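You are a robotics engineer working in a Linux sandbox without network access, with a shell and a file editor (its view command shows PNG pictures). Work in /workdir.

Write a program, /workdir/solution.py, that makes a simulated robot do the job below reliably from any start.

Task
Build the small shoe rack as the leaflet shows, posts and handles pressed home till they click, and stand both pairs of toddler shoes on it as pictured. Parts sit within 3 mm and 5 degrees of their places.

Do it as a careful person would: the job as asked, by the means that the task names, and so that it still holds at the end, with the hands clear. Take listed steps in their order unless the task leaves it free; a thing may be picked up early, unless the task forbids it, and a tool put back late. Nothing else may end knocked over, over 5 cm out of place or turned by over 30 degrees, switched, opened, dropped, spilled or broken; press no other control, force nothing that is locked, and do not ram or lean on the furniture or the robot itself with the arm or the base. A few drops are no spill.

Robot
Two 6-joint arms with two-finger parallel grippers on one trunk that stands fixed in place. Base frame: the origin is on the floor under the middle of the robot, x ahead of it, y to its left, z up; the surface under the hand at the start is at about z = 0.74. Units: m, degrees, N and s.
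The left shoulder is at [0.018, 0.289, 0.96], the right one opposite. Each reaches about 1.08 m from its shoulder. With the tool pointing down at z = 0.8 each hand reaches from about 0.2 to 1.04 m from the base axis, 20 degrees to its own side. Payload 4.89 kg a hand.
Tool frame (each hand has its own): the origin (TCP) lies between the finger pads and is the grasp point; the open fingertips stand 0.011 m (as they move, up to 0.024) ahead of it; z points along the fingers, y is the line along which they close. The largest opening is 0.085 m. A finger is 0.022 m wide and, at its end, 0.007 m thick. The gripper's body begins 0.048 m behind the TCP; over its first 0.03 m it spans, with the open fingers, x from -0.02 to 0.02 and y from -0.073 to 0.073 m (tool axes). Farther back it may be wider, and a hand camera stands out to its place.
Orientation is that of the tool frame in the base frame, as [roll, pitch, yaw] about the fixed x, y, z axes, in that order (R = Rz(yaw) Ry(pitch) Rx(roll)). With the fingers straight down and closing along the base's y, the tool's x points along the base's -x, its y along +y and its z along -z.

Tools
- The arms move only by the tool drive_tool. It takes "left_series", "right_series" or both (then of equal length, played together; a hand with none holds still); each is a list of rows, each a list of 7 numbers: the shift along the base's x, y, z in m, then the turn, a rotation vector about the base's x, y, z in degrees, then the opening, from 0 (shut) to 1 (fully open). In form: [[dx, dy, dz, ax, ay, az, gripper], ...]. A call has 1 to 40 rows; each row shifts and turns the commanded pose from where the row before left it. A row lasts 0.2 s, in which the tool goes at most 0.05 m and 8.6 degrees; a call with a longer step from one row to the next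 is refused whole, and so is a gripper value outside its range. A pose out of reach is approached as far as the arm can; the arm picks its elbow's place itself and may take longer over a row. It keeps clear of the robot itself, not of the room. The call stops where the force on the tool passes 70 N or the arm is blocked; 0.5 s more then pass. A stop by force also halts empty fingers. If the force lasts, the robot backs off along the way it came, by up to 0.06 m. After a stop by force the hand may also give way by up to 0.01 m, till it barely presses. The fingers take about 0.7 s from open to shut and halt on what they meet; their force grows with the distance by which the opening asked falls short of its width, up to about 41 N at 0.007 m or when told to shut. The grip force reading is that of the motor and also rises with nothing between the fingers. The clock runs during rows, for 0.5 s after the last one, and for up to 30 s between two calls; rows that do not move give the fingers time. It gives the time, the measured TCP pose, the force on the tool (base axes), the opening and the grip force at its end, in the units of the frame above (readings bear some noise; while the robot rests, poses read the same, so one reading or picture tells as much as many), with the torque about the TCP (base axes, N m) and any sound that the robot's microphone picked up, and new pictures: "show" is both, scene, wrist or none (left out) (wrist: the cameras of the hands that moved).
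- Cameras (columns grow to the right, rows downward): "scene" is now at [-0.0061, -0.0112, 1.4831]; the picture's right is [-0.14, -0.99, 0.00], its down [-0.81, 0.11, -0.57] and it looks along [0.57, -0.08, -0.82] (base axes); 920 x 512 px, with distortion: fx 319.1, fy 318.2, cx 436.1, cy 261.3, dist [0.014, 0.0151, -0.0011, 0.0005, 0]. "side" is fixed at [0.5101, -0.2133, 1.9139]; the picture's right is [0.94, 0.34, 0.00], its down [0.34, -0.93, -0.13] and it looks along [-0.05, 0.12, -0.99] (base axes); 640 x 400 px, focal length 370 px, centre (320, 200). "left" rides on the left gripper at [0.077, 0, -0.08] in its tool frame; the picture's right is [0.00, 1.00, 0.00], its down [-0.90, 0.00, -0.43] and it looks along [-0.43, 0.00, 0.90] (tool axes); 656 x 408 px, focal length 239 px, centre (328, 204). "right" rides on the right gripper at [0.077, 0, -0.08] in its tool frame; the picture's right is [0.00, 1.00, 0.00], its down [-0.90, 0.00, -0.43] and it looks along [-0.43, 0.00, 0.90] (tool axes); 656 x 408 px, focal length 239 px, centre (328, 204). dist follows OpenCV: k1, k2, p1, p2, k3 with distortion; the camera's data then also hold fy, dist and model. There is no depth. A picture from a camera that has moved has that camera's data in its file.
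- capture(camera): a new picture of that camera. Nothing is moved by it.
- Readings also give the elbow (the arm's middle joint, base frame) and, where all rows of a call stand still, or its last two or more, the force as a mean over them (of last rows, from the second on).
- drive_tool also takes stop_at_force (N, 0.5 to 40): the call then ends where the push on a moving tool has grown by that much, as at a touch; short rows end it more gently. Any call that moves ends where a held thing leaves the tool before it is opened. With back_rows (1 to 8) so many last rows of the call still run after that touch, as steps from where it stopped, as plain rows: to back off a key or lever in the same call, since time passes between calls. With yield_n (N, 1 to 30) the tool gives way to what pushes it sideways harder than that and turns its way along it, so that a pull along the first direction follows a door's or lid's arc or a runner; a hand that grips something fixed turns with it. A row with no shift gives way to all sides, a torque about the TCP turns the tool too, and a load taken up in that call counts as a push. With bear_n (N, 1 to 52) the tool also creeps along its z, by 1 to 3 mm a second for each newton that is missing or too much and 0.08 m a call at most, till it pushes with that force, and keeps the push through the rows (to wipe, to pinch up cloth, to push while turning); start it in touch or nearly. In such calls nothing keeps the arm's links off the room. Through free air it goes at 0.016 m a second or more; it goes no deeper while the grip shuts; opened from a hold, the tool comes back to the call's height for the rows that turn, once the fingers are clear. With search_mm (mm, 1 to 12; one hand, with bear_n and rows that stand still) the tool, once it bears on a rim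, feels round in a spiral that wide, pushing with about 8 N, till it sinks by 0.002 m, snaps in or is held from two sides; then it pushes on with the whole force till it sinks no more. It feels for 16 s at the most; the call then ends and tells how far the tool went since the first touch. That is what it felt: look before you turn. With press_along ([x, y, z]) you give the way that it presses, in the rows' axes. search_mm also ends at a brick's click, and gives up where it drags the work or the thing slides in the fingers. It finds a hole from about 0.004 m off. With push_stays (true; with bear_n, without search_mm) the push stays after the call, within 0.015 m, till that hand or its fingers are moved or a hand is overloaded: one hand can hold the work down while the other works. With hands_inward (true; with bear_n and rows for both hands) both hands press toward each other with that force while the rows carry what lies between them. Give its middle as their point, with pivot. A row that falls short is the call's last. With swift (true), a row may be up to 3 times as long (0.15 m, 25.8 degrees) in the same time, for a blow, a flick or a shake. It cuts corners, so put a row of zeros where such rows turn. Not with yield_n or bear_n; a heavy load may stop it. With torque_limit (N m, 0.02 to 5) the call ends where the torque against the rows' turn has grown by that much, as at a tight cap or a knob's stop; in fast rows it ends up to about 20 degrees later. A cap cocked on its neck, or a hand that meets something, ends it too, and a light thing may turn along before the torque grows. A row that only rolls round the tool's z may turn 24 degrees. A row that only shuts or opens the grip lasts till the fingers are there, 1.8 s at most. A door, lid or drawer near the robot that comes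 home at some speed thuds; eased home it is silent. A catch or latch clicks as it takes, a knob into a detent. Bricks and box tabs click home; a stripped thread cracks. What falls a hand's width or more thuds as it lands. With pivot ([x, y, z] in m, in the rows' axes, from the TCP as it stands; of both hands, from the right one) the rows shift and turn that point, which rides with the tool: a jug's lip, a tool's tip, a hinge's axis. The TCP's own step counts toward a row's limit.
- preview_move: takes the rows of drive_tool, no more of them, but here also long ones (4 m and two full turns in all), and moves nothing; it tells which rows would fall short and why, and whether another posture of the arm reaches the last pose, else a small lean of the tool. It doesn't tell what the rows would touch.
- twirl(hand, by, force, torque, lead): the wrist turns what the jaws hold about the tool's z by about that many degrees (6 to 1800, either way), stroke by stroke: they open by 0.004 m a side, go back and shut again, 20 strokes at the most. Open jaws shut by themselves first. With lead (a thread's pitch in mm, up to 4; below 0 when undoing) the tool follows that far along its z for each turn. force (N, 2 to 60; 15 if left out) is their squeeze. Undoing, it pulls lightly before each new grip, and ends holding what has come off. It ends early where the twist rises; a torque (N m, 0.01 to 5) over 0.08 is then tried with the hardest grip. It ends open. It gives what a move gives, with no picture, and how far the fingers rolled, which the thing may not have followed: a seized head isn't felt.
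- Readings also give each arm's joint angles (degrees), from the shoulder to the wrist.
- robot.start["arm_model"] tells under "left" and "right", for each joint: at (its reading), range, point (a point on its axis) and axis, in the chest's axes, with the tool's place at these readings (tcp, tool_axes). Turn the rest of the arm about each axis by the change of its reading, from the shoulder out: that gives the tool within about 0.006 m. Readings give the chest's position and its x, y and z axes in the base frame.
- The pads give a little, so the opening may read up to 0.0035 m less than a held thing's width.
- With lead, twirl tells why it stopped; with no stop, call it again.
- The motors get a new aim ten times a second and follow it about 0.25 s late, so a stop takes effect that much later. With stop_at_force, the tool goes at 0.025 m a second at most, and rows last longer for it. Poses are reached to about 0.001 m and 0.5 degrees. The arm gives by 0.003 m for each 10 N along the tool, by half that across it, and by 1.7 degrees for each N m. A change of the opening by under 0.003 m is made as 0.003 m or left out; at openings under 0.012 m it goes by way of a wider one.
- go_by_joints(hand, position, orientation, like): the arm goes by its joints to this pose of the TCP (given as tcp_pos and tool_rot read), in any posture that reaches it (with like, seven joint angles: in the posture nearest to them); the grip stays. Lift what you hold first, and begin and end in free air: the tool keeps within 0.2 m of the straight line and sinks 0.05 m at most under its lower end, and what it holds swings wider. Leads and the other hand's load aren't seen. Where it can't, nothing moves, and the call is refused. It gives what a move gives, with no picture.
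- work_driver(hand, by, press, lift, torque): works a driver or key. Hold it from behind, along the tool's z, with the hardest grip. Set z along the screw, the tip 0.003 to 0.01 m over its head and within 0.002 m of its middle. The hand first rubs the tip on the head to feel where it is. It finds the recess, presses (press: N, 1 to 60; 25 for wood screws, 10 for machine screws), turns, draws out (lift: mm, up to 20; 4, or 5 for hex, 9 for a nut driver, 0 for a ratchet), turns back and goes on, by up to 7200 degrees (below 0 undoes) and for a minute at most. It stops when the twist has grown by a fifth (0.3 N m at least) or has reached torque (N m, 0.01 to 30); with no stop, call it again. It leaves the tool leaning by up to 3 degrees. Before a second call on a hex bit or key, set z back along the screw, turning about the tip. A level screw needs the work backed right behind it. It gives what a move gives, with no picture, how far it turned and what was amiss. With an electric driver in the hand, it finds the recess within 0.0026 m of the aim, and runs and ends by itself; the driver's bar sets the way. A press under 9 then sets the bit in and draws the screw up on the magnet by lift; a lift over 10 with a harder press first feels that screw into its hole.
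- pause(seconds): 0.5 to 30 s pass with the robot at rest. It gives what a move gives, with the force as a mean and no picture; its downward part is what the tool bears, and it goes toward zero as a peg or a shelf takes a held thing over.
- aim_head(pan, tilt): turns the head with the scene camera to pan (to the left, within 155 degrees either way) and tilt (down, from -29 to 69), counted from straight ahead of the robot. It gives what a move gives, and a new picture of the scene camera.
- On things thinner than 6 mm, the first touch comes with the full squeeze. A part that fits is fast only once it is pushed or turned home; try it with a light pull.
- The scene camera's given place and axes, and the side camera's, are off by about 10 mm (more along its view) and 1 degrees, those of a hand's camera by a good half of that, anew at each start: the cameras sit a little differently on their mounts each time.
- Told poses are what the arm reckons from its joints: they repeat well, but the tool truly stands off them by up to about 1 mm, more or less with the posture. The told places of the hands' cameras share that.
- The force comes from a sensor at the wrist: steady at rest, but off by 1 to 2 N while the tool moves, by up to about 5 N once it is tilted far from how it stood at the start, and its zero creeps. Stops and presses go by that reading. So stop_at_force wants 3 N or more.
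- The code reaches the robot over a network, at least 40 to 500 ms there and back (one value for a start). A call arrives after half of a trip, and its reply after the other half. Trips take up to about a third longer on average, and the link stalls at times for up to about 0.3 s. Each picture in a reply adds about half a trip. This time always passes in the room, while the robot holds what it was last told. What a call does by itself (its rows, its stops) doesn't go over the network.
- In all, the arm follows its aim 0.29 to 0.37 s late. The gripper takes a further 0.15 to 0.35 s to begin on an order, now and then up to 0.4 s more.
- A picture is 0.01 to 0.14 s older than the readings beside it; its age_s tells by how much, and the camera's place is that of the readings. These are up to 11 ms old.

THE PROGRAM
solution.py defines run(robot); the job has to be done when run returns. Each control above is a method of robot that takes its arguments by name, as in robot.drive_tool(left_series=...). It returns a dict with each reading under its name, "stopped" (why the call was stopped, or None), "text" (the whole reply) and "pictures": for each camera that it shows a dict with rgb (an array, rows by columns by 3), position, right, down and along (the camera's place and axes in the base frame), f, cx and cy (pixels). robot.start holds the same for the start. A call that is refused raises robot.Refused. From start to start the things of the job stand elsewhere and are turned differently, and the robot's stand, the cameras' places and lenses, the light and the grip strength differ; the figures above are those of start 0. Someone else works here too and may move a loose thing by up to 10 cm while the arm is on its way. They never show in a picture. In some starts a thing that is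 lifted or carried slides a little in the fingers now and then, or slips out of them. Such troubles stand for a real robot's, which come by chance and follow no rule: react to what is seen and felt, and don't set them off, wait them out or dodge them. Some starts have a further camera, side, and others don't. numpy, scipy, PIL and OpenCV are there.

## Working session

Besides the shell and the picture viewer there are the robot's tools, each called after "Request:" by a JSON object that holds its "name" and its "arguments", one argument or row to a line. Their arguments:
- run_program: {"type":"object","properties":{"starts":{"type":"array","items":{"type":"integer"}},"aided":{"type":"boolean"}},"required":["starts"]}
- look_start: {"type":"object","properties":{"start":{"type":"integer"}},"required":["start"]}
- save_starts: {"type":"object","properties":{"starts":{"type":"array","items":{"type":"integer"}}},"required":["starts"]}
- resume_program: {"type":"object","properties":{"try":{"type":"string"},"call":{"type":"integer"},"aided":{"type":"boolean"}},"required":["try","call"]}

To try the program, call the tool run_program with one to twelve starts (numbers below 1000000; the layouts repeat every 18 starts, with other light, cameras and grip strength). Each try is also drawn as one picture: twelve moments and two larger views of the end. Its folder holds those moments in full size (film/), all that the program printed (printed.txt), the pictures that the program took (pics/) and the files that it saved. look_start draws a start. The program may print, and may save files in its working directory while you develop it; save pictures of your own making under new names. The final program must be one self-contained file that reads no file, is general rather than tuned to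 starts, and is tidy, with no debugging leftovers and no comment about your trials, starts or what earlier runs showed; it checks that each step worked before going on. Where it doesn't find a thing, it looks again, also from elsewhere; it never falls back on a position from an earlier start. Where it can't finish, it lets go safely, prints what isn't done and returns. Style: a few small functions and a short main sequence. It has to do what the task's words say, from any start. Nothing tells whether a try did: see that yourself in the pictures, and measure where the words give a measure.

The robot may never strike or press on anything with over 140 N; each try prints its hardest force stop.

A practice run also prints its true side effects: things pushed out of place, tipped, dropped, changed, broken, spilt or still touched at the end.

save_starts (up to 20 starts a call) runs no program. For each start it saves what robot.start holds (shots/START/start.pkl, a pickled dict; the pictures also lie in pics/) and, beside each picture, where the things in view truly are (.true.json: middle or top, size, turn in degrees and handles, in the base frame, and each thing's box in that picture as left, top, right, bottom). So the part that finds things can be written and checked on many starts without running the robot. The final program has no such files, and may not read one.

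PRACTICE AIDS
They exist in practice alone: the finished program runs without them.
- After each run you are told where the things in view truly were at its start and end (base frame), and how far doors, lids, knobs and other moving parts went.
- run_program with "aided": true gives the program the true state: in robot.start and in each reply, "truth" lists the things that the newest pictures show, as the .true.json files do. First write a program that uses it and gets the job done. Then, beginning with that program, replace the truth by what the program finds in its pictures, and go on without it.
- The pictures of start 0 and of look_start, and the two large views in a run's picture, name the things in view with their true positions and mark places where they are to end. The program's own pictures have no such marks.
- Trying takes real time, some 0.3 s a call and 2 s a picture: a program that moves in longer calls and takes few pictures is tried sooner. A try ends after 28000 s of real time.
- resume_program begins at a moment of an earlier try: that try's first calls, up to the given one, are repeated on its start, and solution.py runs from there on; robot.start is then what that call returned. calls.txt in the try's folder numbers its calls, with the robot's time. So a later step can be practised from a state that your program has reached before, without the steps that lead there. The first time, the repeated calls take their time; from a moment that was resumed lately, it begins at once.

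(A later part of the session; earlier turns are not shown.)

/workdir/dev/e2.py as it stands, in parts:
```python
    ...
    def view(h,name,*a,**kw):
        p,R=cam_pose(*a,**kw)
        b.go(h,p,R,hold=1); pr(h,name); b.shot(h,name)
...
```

View /workdir/v/a.png

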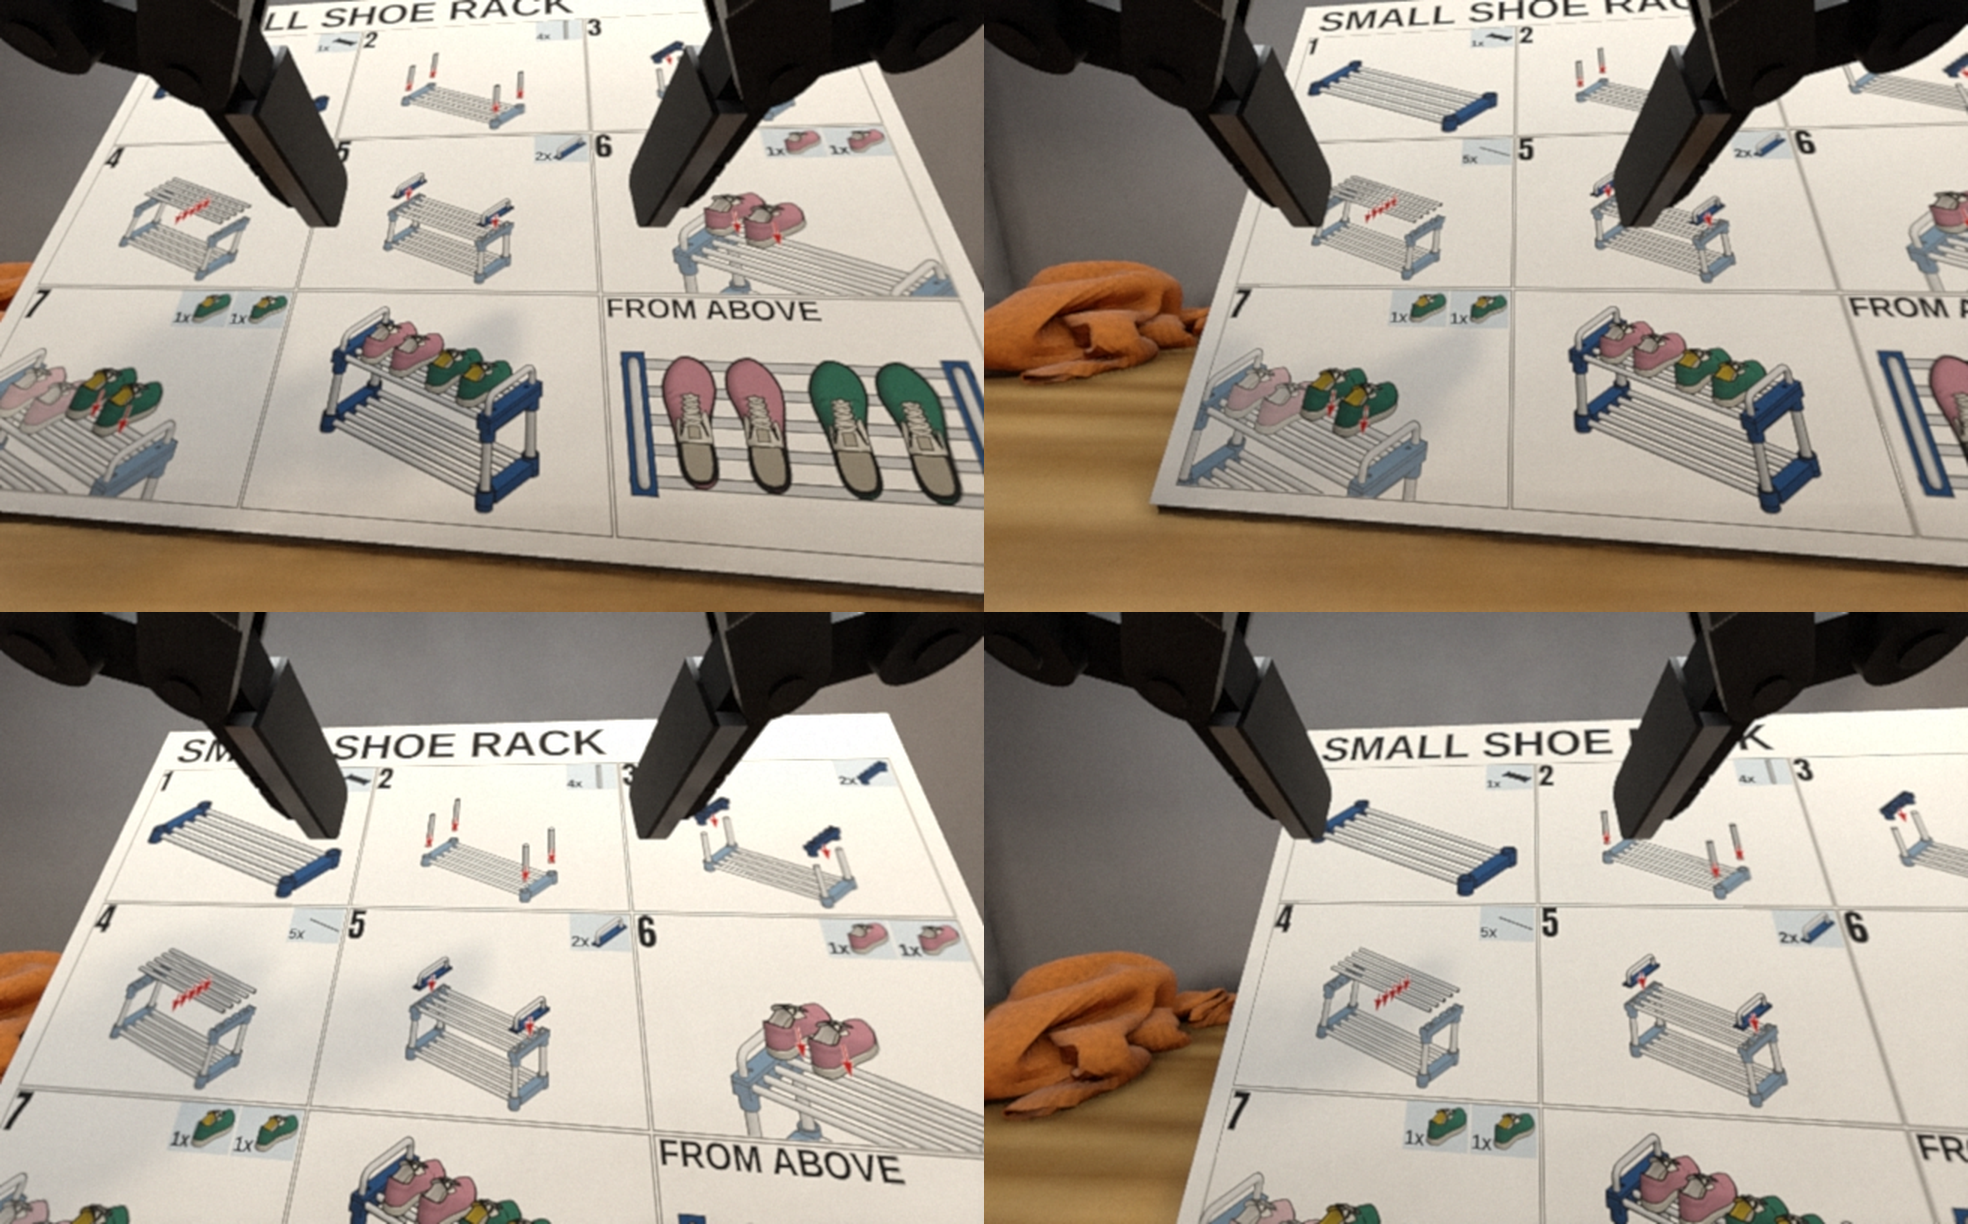

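View /workdir/v/b.png

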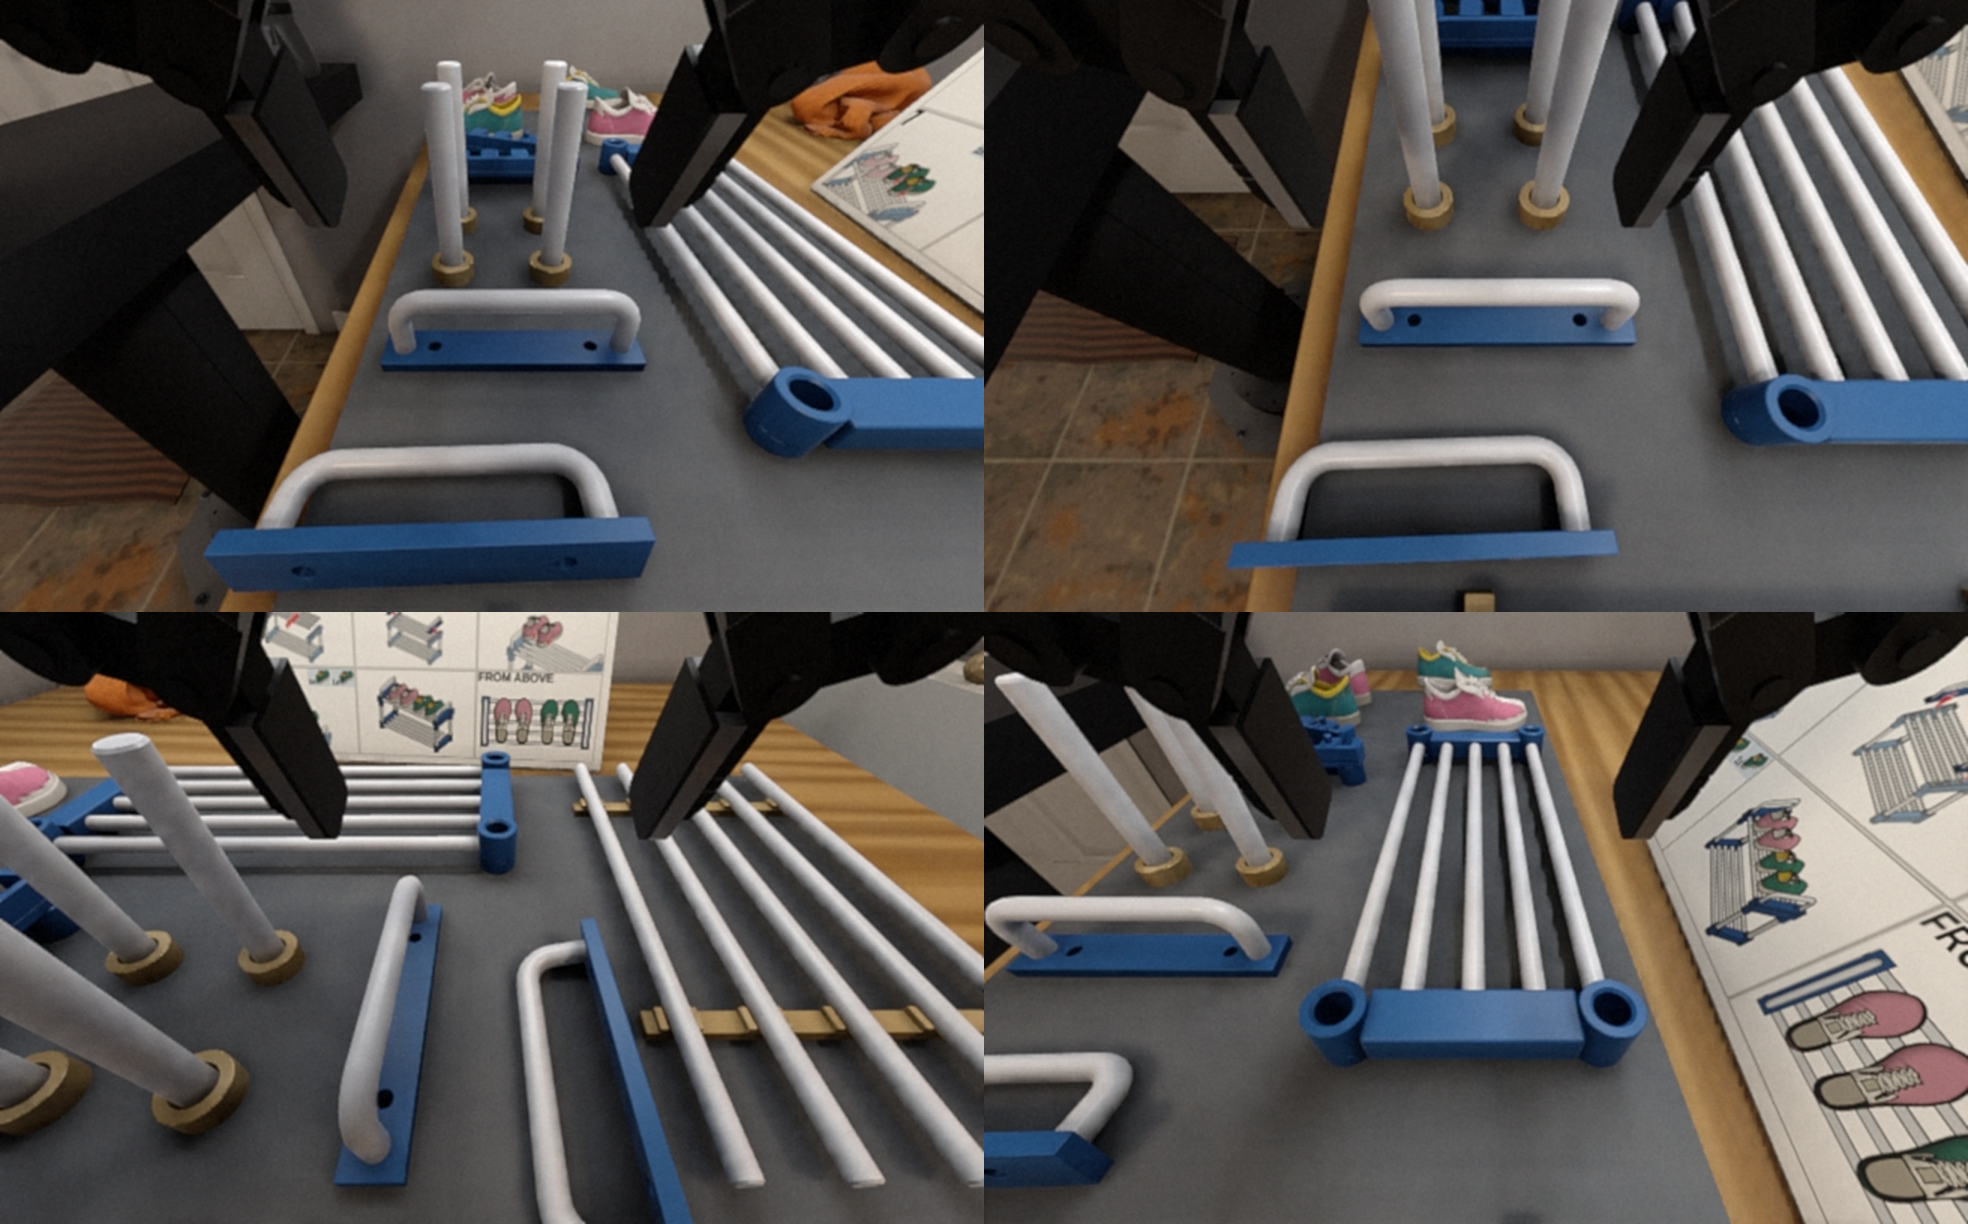

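View /workdir/v/c.png

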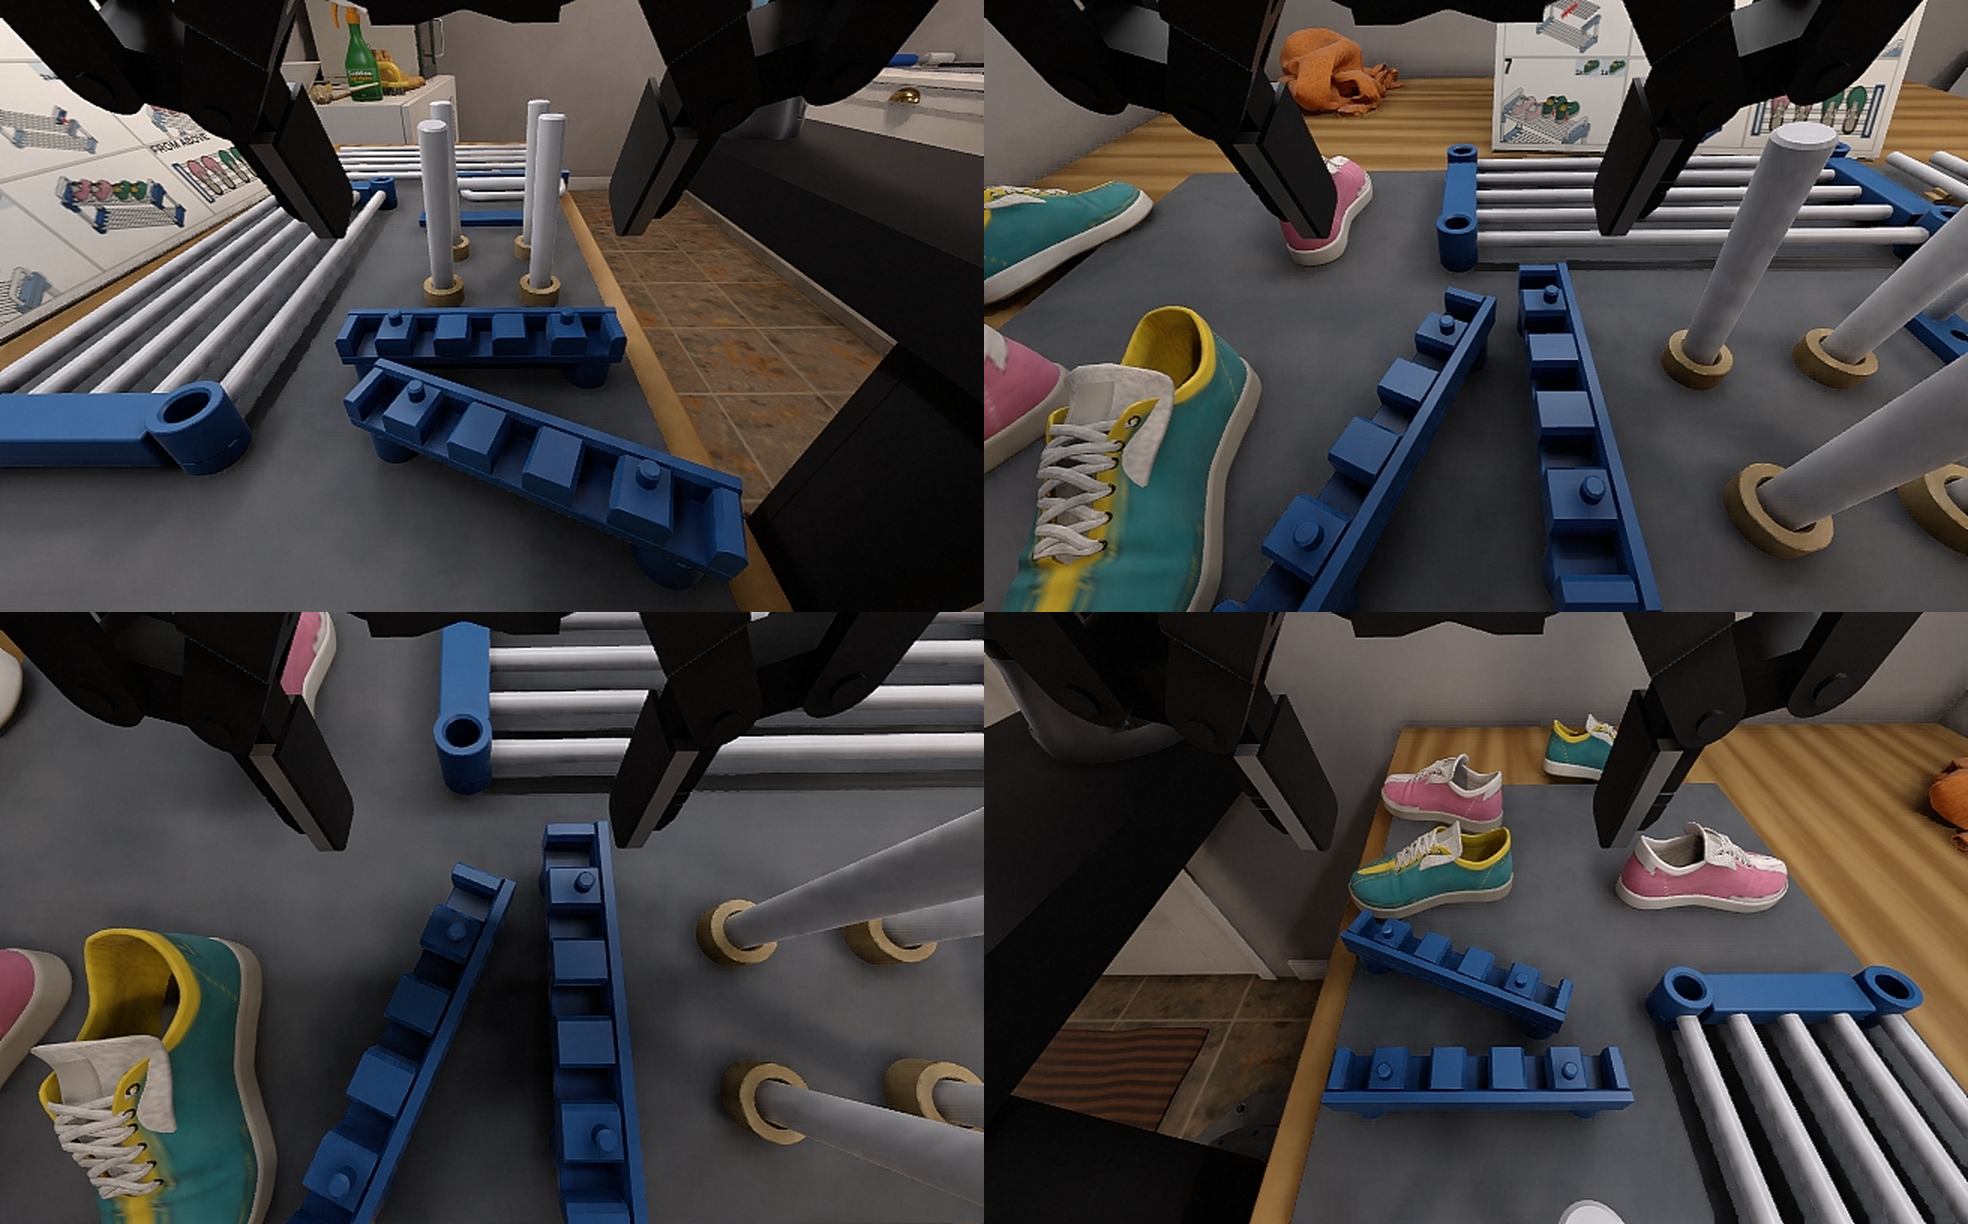

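```bash
cd /workdir; cat > dev/geo.py <<'EOF'
import numpy as np, cv2, pickle
from scipy.optimize import least_squares
from scipy.spatial import ConvexHull
from scipy.spatial.transform import Rotation
np.set_printoptions(precision=4, suppress=True, linewidth=200)
inv=np.linalg.inv
def frame(x=0,y=0,z=0,rx=0,ry=0,rz=0):
    T=np.eye(4); T[:3,3]=x,y,z; T[:3,:3]=Rotation.from_euler('xyz',[rx,ry,rz],degrees=True).as_matrix(); return T
def apply(T,P): return np.asarray(P)@T[:3,:3].T+T[:3,3]
class Piece:
    def __init__(s,colour,pts):
        s.colour=colour; s.pts=np.array(pts,float)/1000; s._pl=None
    @property
    def planes(s):
        if s._pl is None: s._pl=np.unique(ConvexHull(s.pts).equations.round(6),axis=0)
        return s._pl
def box(c,xs,ys,zs): return Piece(c,[(x,y,z) for x in xs for y in ys for z in zs])
def ring(c,u,v,r,n=24):
    a=np.arange(n)[:,None]*2*np.pi/n
    return np.array(c)+r*1.005*(np.cos(a)*u+np.sin(a)*v)
def tube(c,a,b,r):
    d=np.subtract(b,a); d=d/np.linalg.norm(d); u=np.cross(d,np.eye(3)[np.argmin(abs(d))]); u/=np.linalg.norm(u); v=np.cross(d,u)
    return Piece(c,np.vstack([ring(a,u,v,r),ring(b,u,v,r)]))
class View:
    def __init__(s,pic,fix=None):
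        s.rgb=pic['rgb'].astype(np.float32)
        T=np.eye(4); T[:3,:3]=Rotation.from_matrix(np.c_[pic['right'],pic['down'],pic['along']]).as_matrix(); T[:3,3]=pic['position']
        s.told=T; s.fix=np.eye(4) if fix is None else fix; s.f=pic['f']; s.c=np.array([pic['cx'],pic['cy']])-0.5
        r,g,b=s.rgb.transpose(2,0,1)
        s.feat=dict(blue=b-r,white=np.minimum(r,b),black=-(r+g+b)/3)
    @property
    def cam(s): return s.told@s.fix
    def px(s,P,cam=None):
        q=apply(inv(s.cam if cam is None else cam),P); return q[...,:2]/np.maximum(q[...,2:],1e-3)*s.f+s.c
    def rays(s,uv):
        return np.c_[(uv-s.c)/s.f,np.ones(len(uv))]@s.cam[:3,:3].T
def cast(view,things,uv):
    D=view.rays(uv); depth=np.full(len(uv),np.inf); who=np.full(len(uv),-1); col=np.full(len(uv),'',object)
    for k,(model,T) in enumerate(things):
        o=apply(inv(T),view.cam[:3,3]); d=D@T[:3,:3]
        for p in model:
            q=view.px(apply(T,p.pts)); i=np.flatnonzero(((uv>=q.min(0))&(uv<=q.max(0))).all(1))
            if not len(i): continue
            den=d[i]@p.planes[:,:3].T; t=-(p.planes[:,:3]@o+p.planes[:,3])/np.where(den==0,1e-12,den)
            a=np.where(den<0,t,-np.inf).max(1); b=np.where(den>=0,t,np.inf).min(1)
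            h=(a<b)&(a>0)&(a<depth[i]); depth[i[h]]=a[h]; who[i[h]]=k; col[i[h]]=p.colour
    return depth,who,col
def outline(view,things,k,colours,gap=3):
    model,T=things[k]; rec=[]
    for n,p in enumerate(model):
        if p.colour not in colours: continue
        W=apply(T,p.pts); z=apply(inv(view.cam),W)[:,2]
        if z.min()<0.02: continue
        q=view.px(W); h=cv2.convexHull(q.astype(np.float32),returnPoints=False)[:,0]; h2=np.roll(h,-1)
        L=np.linalg.norm(q[h2]-q[h],axis=1); cs=np.r_[0,np.cumsum(L)]
        s=np.arange(gap/2,cs[-1],gap); e=np.searchsorted(cs,s,'right')-1; f=(s-cs[e])/L[e]
        f=f*z[h[e]]/(f*z[h[e]]+(1-f)*z[h2[e]])
        t=(q[h2[e]]-q[h[e]])/L[e,None]; nr=np.c_[t[:,1],-t[:,0]]
        rec.append(np.c_[np.full(len(s),n),h[e],h2[e],f,nr])
    if not rec: return np.zeros((0,6))
    rec=np.vstack(rec); W=apply(T,points(model,rec)); uv=view.px(W); nr=rec[:,4:]
    z=apply(inv(view.cam),W)[:,2]
    c=np.array([model[int(n)].colour for n in rec[:,0]],object)
    d,w,cc=cast(view,things,np.vstack([uv-1*nr,uv+.3*nr,uv+2.5*nr])); d,w,cc=d.reshape(3,-1),w.reshape(3,-1),cc.reshape(3,-1)
    ok=(w[0]==k)&(cc[0]==c)&(cc[1]!=c)&(cc[2]!=c)&(d[1]>z)&(d[2]>z-.003)&(uv>4).all(1)&(uv<np.array(view.rgb.shape[1::-1])-5).all(1)
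    return rec[ok]
def points(model,rec):
    off=np.cumsum([0]+[len(p.pts) for p in model]); V=np.vstack([p.pts for p in model]); o=off[rec[:,0].astype(int)]
    return V[o+rec[:,1].astype(int)]*(1-rec[:,3:4])+V[o+rec[:,2].astype(int)]*rec[:,3:4]
def match(view,things,k,colours,reach,gap=3,thr=4):
    model,T=things[k]; rec=outline(view,things,k,colours,gap)
    if not len(rec): return rec,np.zeros((0,2))
    uv=view.px(apply(T,points(model,rec))); nr=rec[:,4:]; s=np.arange(-reach-2,reach+2.1,.5)
    prof=np.zeros((len(rec),len(s)),np.float32); c=np.array([model[int(n)].colour for n in rec[:,0]])
    for col in set(c):
        i=c==col
        for o in(-1,0,1):
            m=(uv[i,None]+s[None,:,None]*nr[i,None]+o*np.c_[-nr[i,1],nr[i,0]][:,None]).astype(np.float32)
            prof[i]+=cv2.remap(view.feat[col],m,None,cv2.INTER_LINEAR,borderMode=cv2.BORDER_REPLICATE)/3
    g=prof[:,:-4]-prof[:,4:]; s=s[2:-2]
    j=np.argmax((g*np.exp(-.5*(s/reach)**2))[:,2:-2],1)+2; r=np.arange(len(g))
    for _ in range(2): j=np.clip(j+np.argmax(np.c_[g[r,j-1],g[r,j],g[r,j+1]],1)-1,1,len(s)-2)
    a,b,cc=g[r,j-1],g[r,j],g[r,j+1]
    ok=(b>2*thr)&(b>=a)&(b>=cc); d=s[j]+.25*(a-cc)/np.minimum(a-2*b+cc,-1e-6)
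    return rec[ok],(uv+d[:,None]*nr)[ok]
def solve(build,x0,views,targets,reaches=(8,5,3,2),prior=None,gap=3,verbose=True):
    """build(x)->(things(list or fn of view idx), cams list). targets: [(k,colours)]"""
    x=np.array(x0,float)
    for reach in reaches:
        things,cams=build(x); M=[]
        for n,(v,c) in enumerate(zip(views,cams)):
            v.fix=inv(v.told)@c
            th=things(n) if callable(things) else things
            for k,cols in targets:
                rec,uv=match(v,th,k,cols,reach,gap)
                if len(rec): M.append((n,k,rec,uv))
        def res(x):
            things,cams=build(x); out=[]
            for n,k,rec,uv in M:
                th=things(n) if callable(things) else things
                out.append(((views[n].px(apply(th[k][1],points(th[k][0],rec)),cams[n])-uv)*rec[:,4:]).sum(1))
            if prior is not None: out.append(prior(x))
            return np.concatenate(out)
        r=least_squares(res,x,loss='cauchy',f_scale=reach/5,diff_step=None,x_scale=1.0,max_nfev=12); x=r.x
        if verbose: print('reach',reach,'n',len(r.fun),'med',np.median(abs(r.fun)).round(3),x.round(2))
    things,cams=build(x)
    for v,c in zip(views,cams): v.fix=inv(v.told)@c
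    return x
def draw(view,things,sc=2,ks=None,crop=None,wire=False):
    im=cv2.resize(view.rgb.astype(np.uint8),None,fx=sc,fy=sc,interpolation=cv2.INTER_CUBIC)
    for k in (range(len(things)) if ks is None else ks):
        model,T=things[k]
        if wire:
            for p in model:
                q=(view.px(apply(T,p.pts))+.5)*sc-.5
                for a in q: cv2.circle(im,tuple(np.round(a*16).astype(int).tolist()),16,(255,255,0),-1,cv2.LINE_AA,4)
        rec=outline(view,things,k,set(p.colour for p in model),2)
        if not len(rec): continue
        for a in (view.px(apply(T,points(model,rec)))+.5)*sc-.5: cv2.circle(im,tuple(np.round(a*16).astype(int).tolist()),10,(255,40,0),-1,cv2.LINE_AA,4)
    return im
def load(f): return View(pickle.load(open(f,'rb'))['pic'])
def save(name,ims,cols=2,flip=True):
    ims=[i[::-1,::-1] if flip else i for i in ims]
    h=max(i.shape[0] for i in ims); w=max(i.shape[1] for i in ims)
    W=np.zeros((h*((len(ims)+cols-1)//cols),w*cols,3),np.uint8)
    for n,i in enumerate(ims): W[n//cols*h:n//cols*h+i.shape[0],n%cols*w:n%cols*w+i.shape[1]]=i
    cv2.imwrite(name,W[...,::-1])
def mm(x,y,z,rx=0,ry=0,rz=0): return frame(x/1000,y/1000,z/1000,rx,ry,rz)
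EOF
cat > dev/m1.py <<'EOF'
import sys; sys.path.insert(0,'dev')
from geo import *
def tier(L=166,W=61,r=13,h=34,bw=11,b0=5,b1=30,rz=20,rr=5.5,bl=50):
    m=[tube('blue',(sx*L,sy*W,0),(sx*L,sy*W,h),r) for sx in(-1,1) for sy in (-1,1)]
    m+=[box('blue',(sx*L-bw,sx*L+bw),(-bl,bl),(b0,b1)) for sx in(-1,1)]
    m+=[tube('white',(-L+9,y*W/2,rz),(L-9,y*W/2,rz),rr) for y in range(-2,3)]
    return m
if __name__=='__main__':
  D='runs/004_start3/'
  TI=tier()
  for h,n in (('r',10),('l',7)):
    V=[load(D+f'cal_{h}{i}.pkl') for i in range(n)]
    def build(x): return [(TI,mm(638+x[6],-65+x[7],750+x[8],0,0,-90+x[9]))],[v.told@mm(*x[:6]) for v in V]
    x=solve(build,np.zeros(10),V,[(0,['blue'])],reaches=(14,10,8,5,3,2))
    np.save(D+f'fix_{h}.npy',x)
    save(f'v/cal_{h}.png',[draw(v,build(x)[0],1.5) for v in V[:8:2]])
EOF
time python3 dev/m1.py
```

```text
reach 14 n 1291 med 0.482 [-2.19  1.38  8.09  0.32  0.27 -0.06 -0.14 -0.98 -0.03  0.05]
reach 10 n 1322 med 0.419 [-1.98  0.44  8.6   0.2   0.23 -0.03 -0.31 -0.99 -0.63  0.02]
reach 8 n 1289 med 0.386 [-1.98  0.25  8.66  0.17  0.23 -0.03 -0.32 -0.99 -0.78  0.02]
reach 5 n 1267 med 0.369 [-1.94  0.13  8.77  0.16  0.23 -0.06 -0.34 -0.98 -0.96  0.04]
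reach 3 n 1263 med 0.353 [-1.84 -0.08  9.04  0.15  0.22 -0.06 -0.35 -0.98 -1.31  0.03]
reach 2 n 1262 med 0.343 [-1.57 -0.23  9.33  0.14  0.13  0.07 -0.32 -0.99 -1.68 -0.11]
reach 14 n 953 med 0.524 [-4.82 -0.15 -2.91 -0.82  0.49  0.84  0.6  -0.16  2.56 -0.44]
reach 10 n 938 med 0.452 [-5.37 -0.5  -3.04 -0.89  0.57  0.82  0.5  -0.2   2.5  -0.37]
reach 8 n 913 med 0.424 [-5.48 -0.61 -3.2  -0.91  0.59  0.82  0.44 -0.2   2.56 -0.37]
reach 5 n 901 med 0.397 [-5.48 -0.58 -3.34 -0.91  0.59  0.8   0.4  -0.23  2.65 -0.35]
reach 3 n 897 med 0.369 [-5.58 -0.39 -3.52 -0.89  0.64  0.68  0.38 -0.25  2.81 -0.22]
reach 2 n 901 med 0.34 [-5.76 -0.2  -3.79 -0.88  0.72  0.52  0.39 -0.18  3.06 -0.03]
real	0m1.423s
user	0m1.973s
sys	0m0.164s
```

View /workdir/v/cal_r.png

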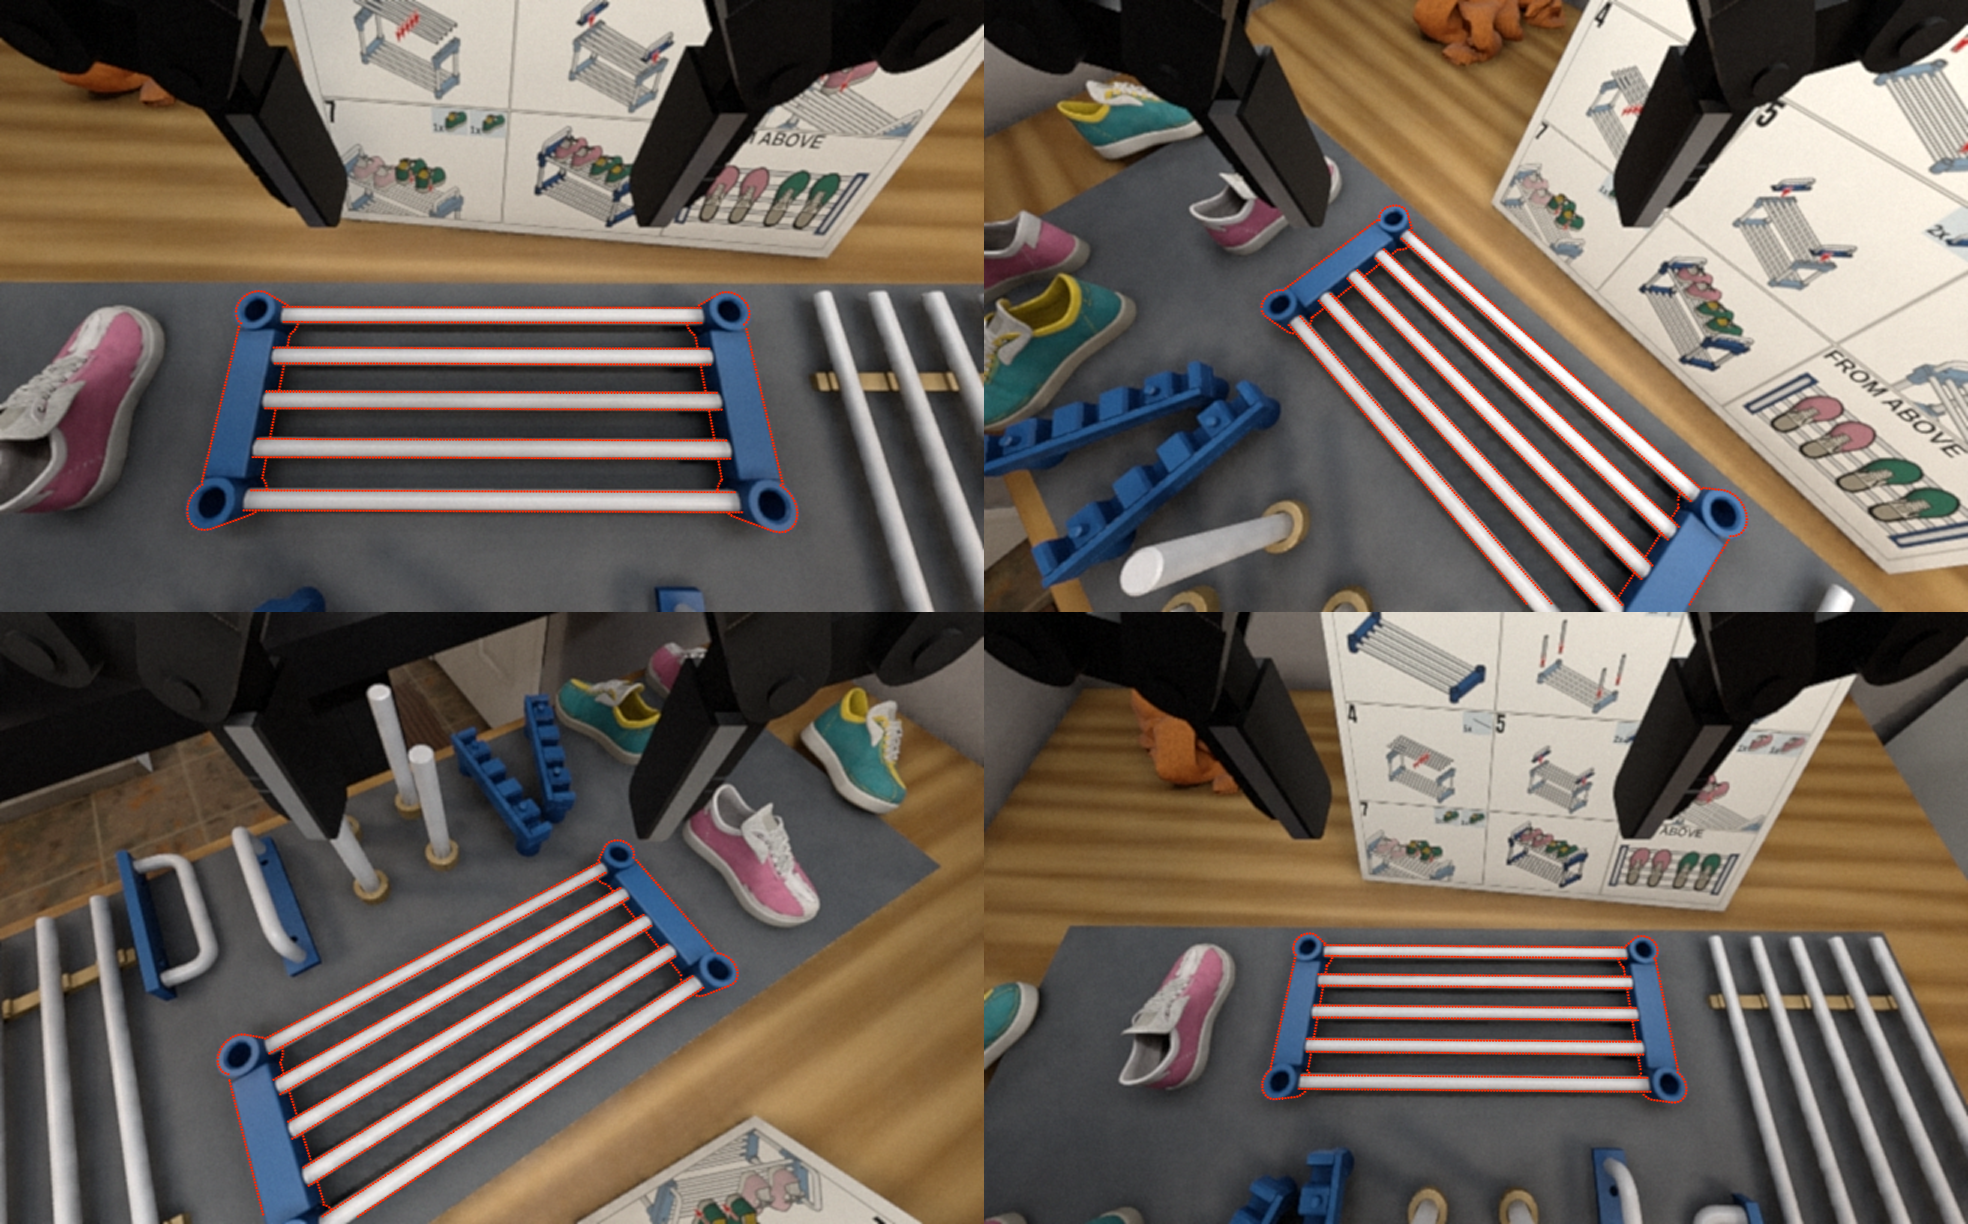

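```bash
cd /workdir; cat > dev/m2.py <<'EOF'
import sys; sys.path.insert(0,'dev')
from geo import *
from m1 import tier
D='runs/004_start3/'
for h,n in (('r',10),('l',7)):
    V=[load(D+f'cal_{h}{i}.pkl') for i in range(n)]
    if h=='r': V+=[load(D+f'sock{i}.pkl') for i in range(3)]
    x0=np.load(D+f'fix_{h}.npy')
    def build(x):
        for v in V: v.f=239.2+x[19]
        return [(tier(*x[10:13],34,*x[13:19]),mm(638+x[6],-65+x[7],750+x[8],0,0,-90+x[9]))],[v.told@mm(*x[:6]) for v in V]
    x=solve(build,np.r_[x0,166,61,13,11,5,30,20,5.5,50,0],V,[(0,['blue','white'])],reaches=(4,3,2),gap=4)
    np.save(D+f'fix_{h}.npy',x[:10])
    th,cams=build(x)
    for v in V:
        # per-view residual pose
        def b2(y): return [(th[0][0],mm(*y[:3])@th[0][1])],[v.cam]
        y=solve(b2,np.zeros(3),[v],[(0,['blue','white'])],reaches=(3,2),verbose=False); print(y.round(2))
    if h=='r': save(f'v/cal_{h}.png',[draw(v,th,3)[0:700,300:1700] for v in V[-3:]],cols=1)
EOF
time python3 dev/m2.py
```

```text
reach 4 n 9642 med 0.114 [ -1.44   0.18   9.82   0.19   0.12   0.04  -0.2   -0.98   0.19  -0.1  164.82  60.14  13.33  12.64   8.82  26.81  18.01   5.6   46.72  -0.14]
reach 3 n 9606 med 0.108 [ -1.45   0.16   9.93   0.2    0.12   0.03  -0.2   -0.98  -0.07  -0.1  164.68  60.05  13.42  12.87   9.38  26.63  18.3    5.6   46.58   0.09]
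reach 2 n 9564 med 0.104 [ -1.42   0.14   9.92   0.2    0.12   0.03  -0.2   -0.98  -0.14  -0.1  164.66  60.04  13.45  12.9    9.52  26.67  18.35   5.6   46.47   0.12]
[0.13 0.   0.19]
[-0.03  0.11  0.01]
[ 0.02 -0.07 -0.02]
[-0.07 -0.25 -0.04]
[0.04 0.05 0.14]
[-0.06  0.19 -0.31]
[-0.13 -0.1   0.5 ]
[-0.12 -0.12 -0.02]
[ 0.04  0.13 -0.05]
[-0.07 -0.51  0.41]
[-0.01  0.06  0.02]
[ 0.02  0.03 -0.23]
[ 0.07  0.23 -0.29]
reach 4 n 5174 med 0.096 [ -4.53  -0.09  -1.29  -0.81   0.48   0.73   0.55  -0.17   3.    -0.3  165.18  60.09  13.47  12.45   8.48  27.11  18.78   5.43  45.03  -0.69]
reach 3 n 5166 med 0.089 [ -4.55  -0.13  -1.25  -0.8    0.48   0.72   0.55  -0.16   2.92  -0.29 165.08  60.06  13.52  12.67   8.96  26.94  18.82   5.42  46.01  -0.59]
reach 2 n 5152 med 0.087 [ -4.52  -0.18  -1.08  -0.8    0.48   0.72   0.55  -0.18   2.77  -0.29 164.97  60.    13.55  12.73   9.18  26.92  18.98   5.42  46.17  -0.54]
[0.02 0.17 0.02]
[-0.03 -0.07  0.03]
[ 0.04  0.07 -0.32]
[-0.06 -0.2  -0.03]
[-0.06 -0.13  0.14]
[-0.01 -0.07 -0.12]
[0.04 0.33 0.14]
real	0m2.473s
user	0m4.084s
sys	0m0.116s
```

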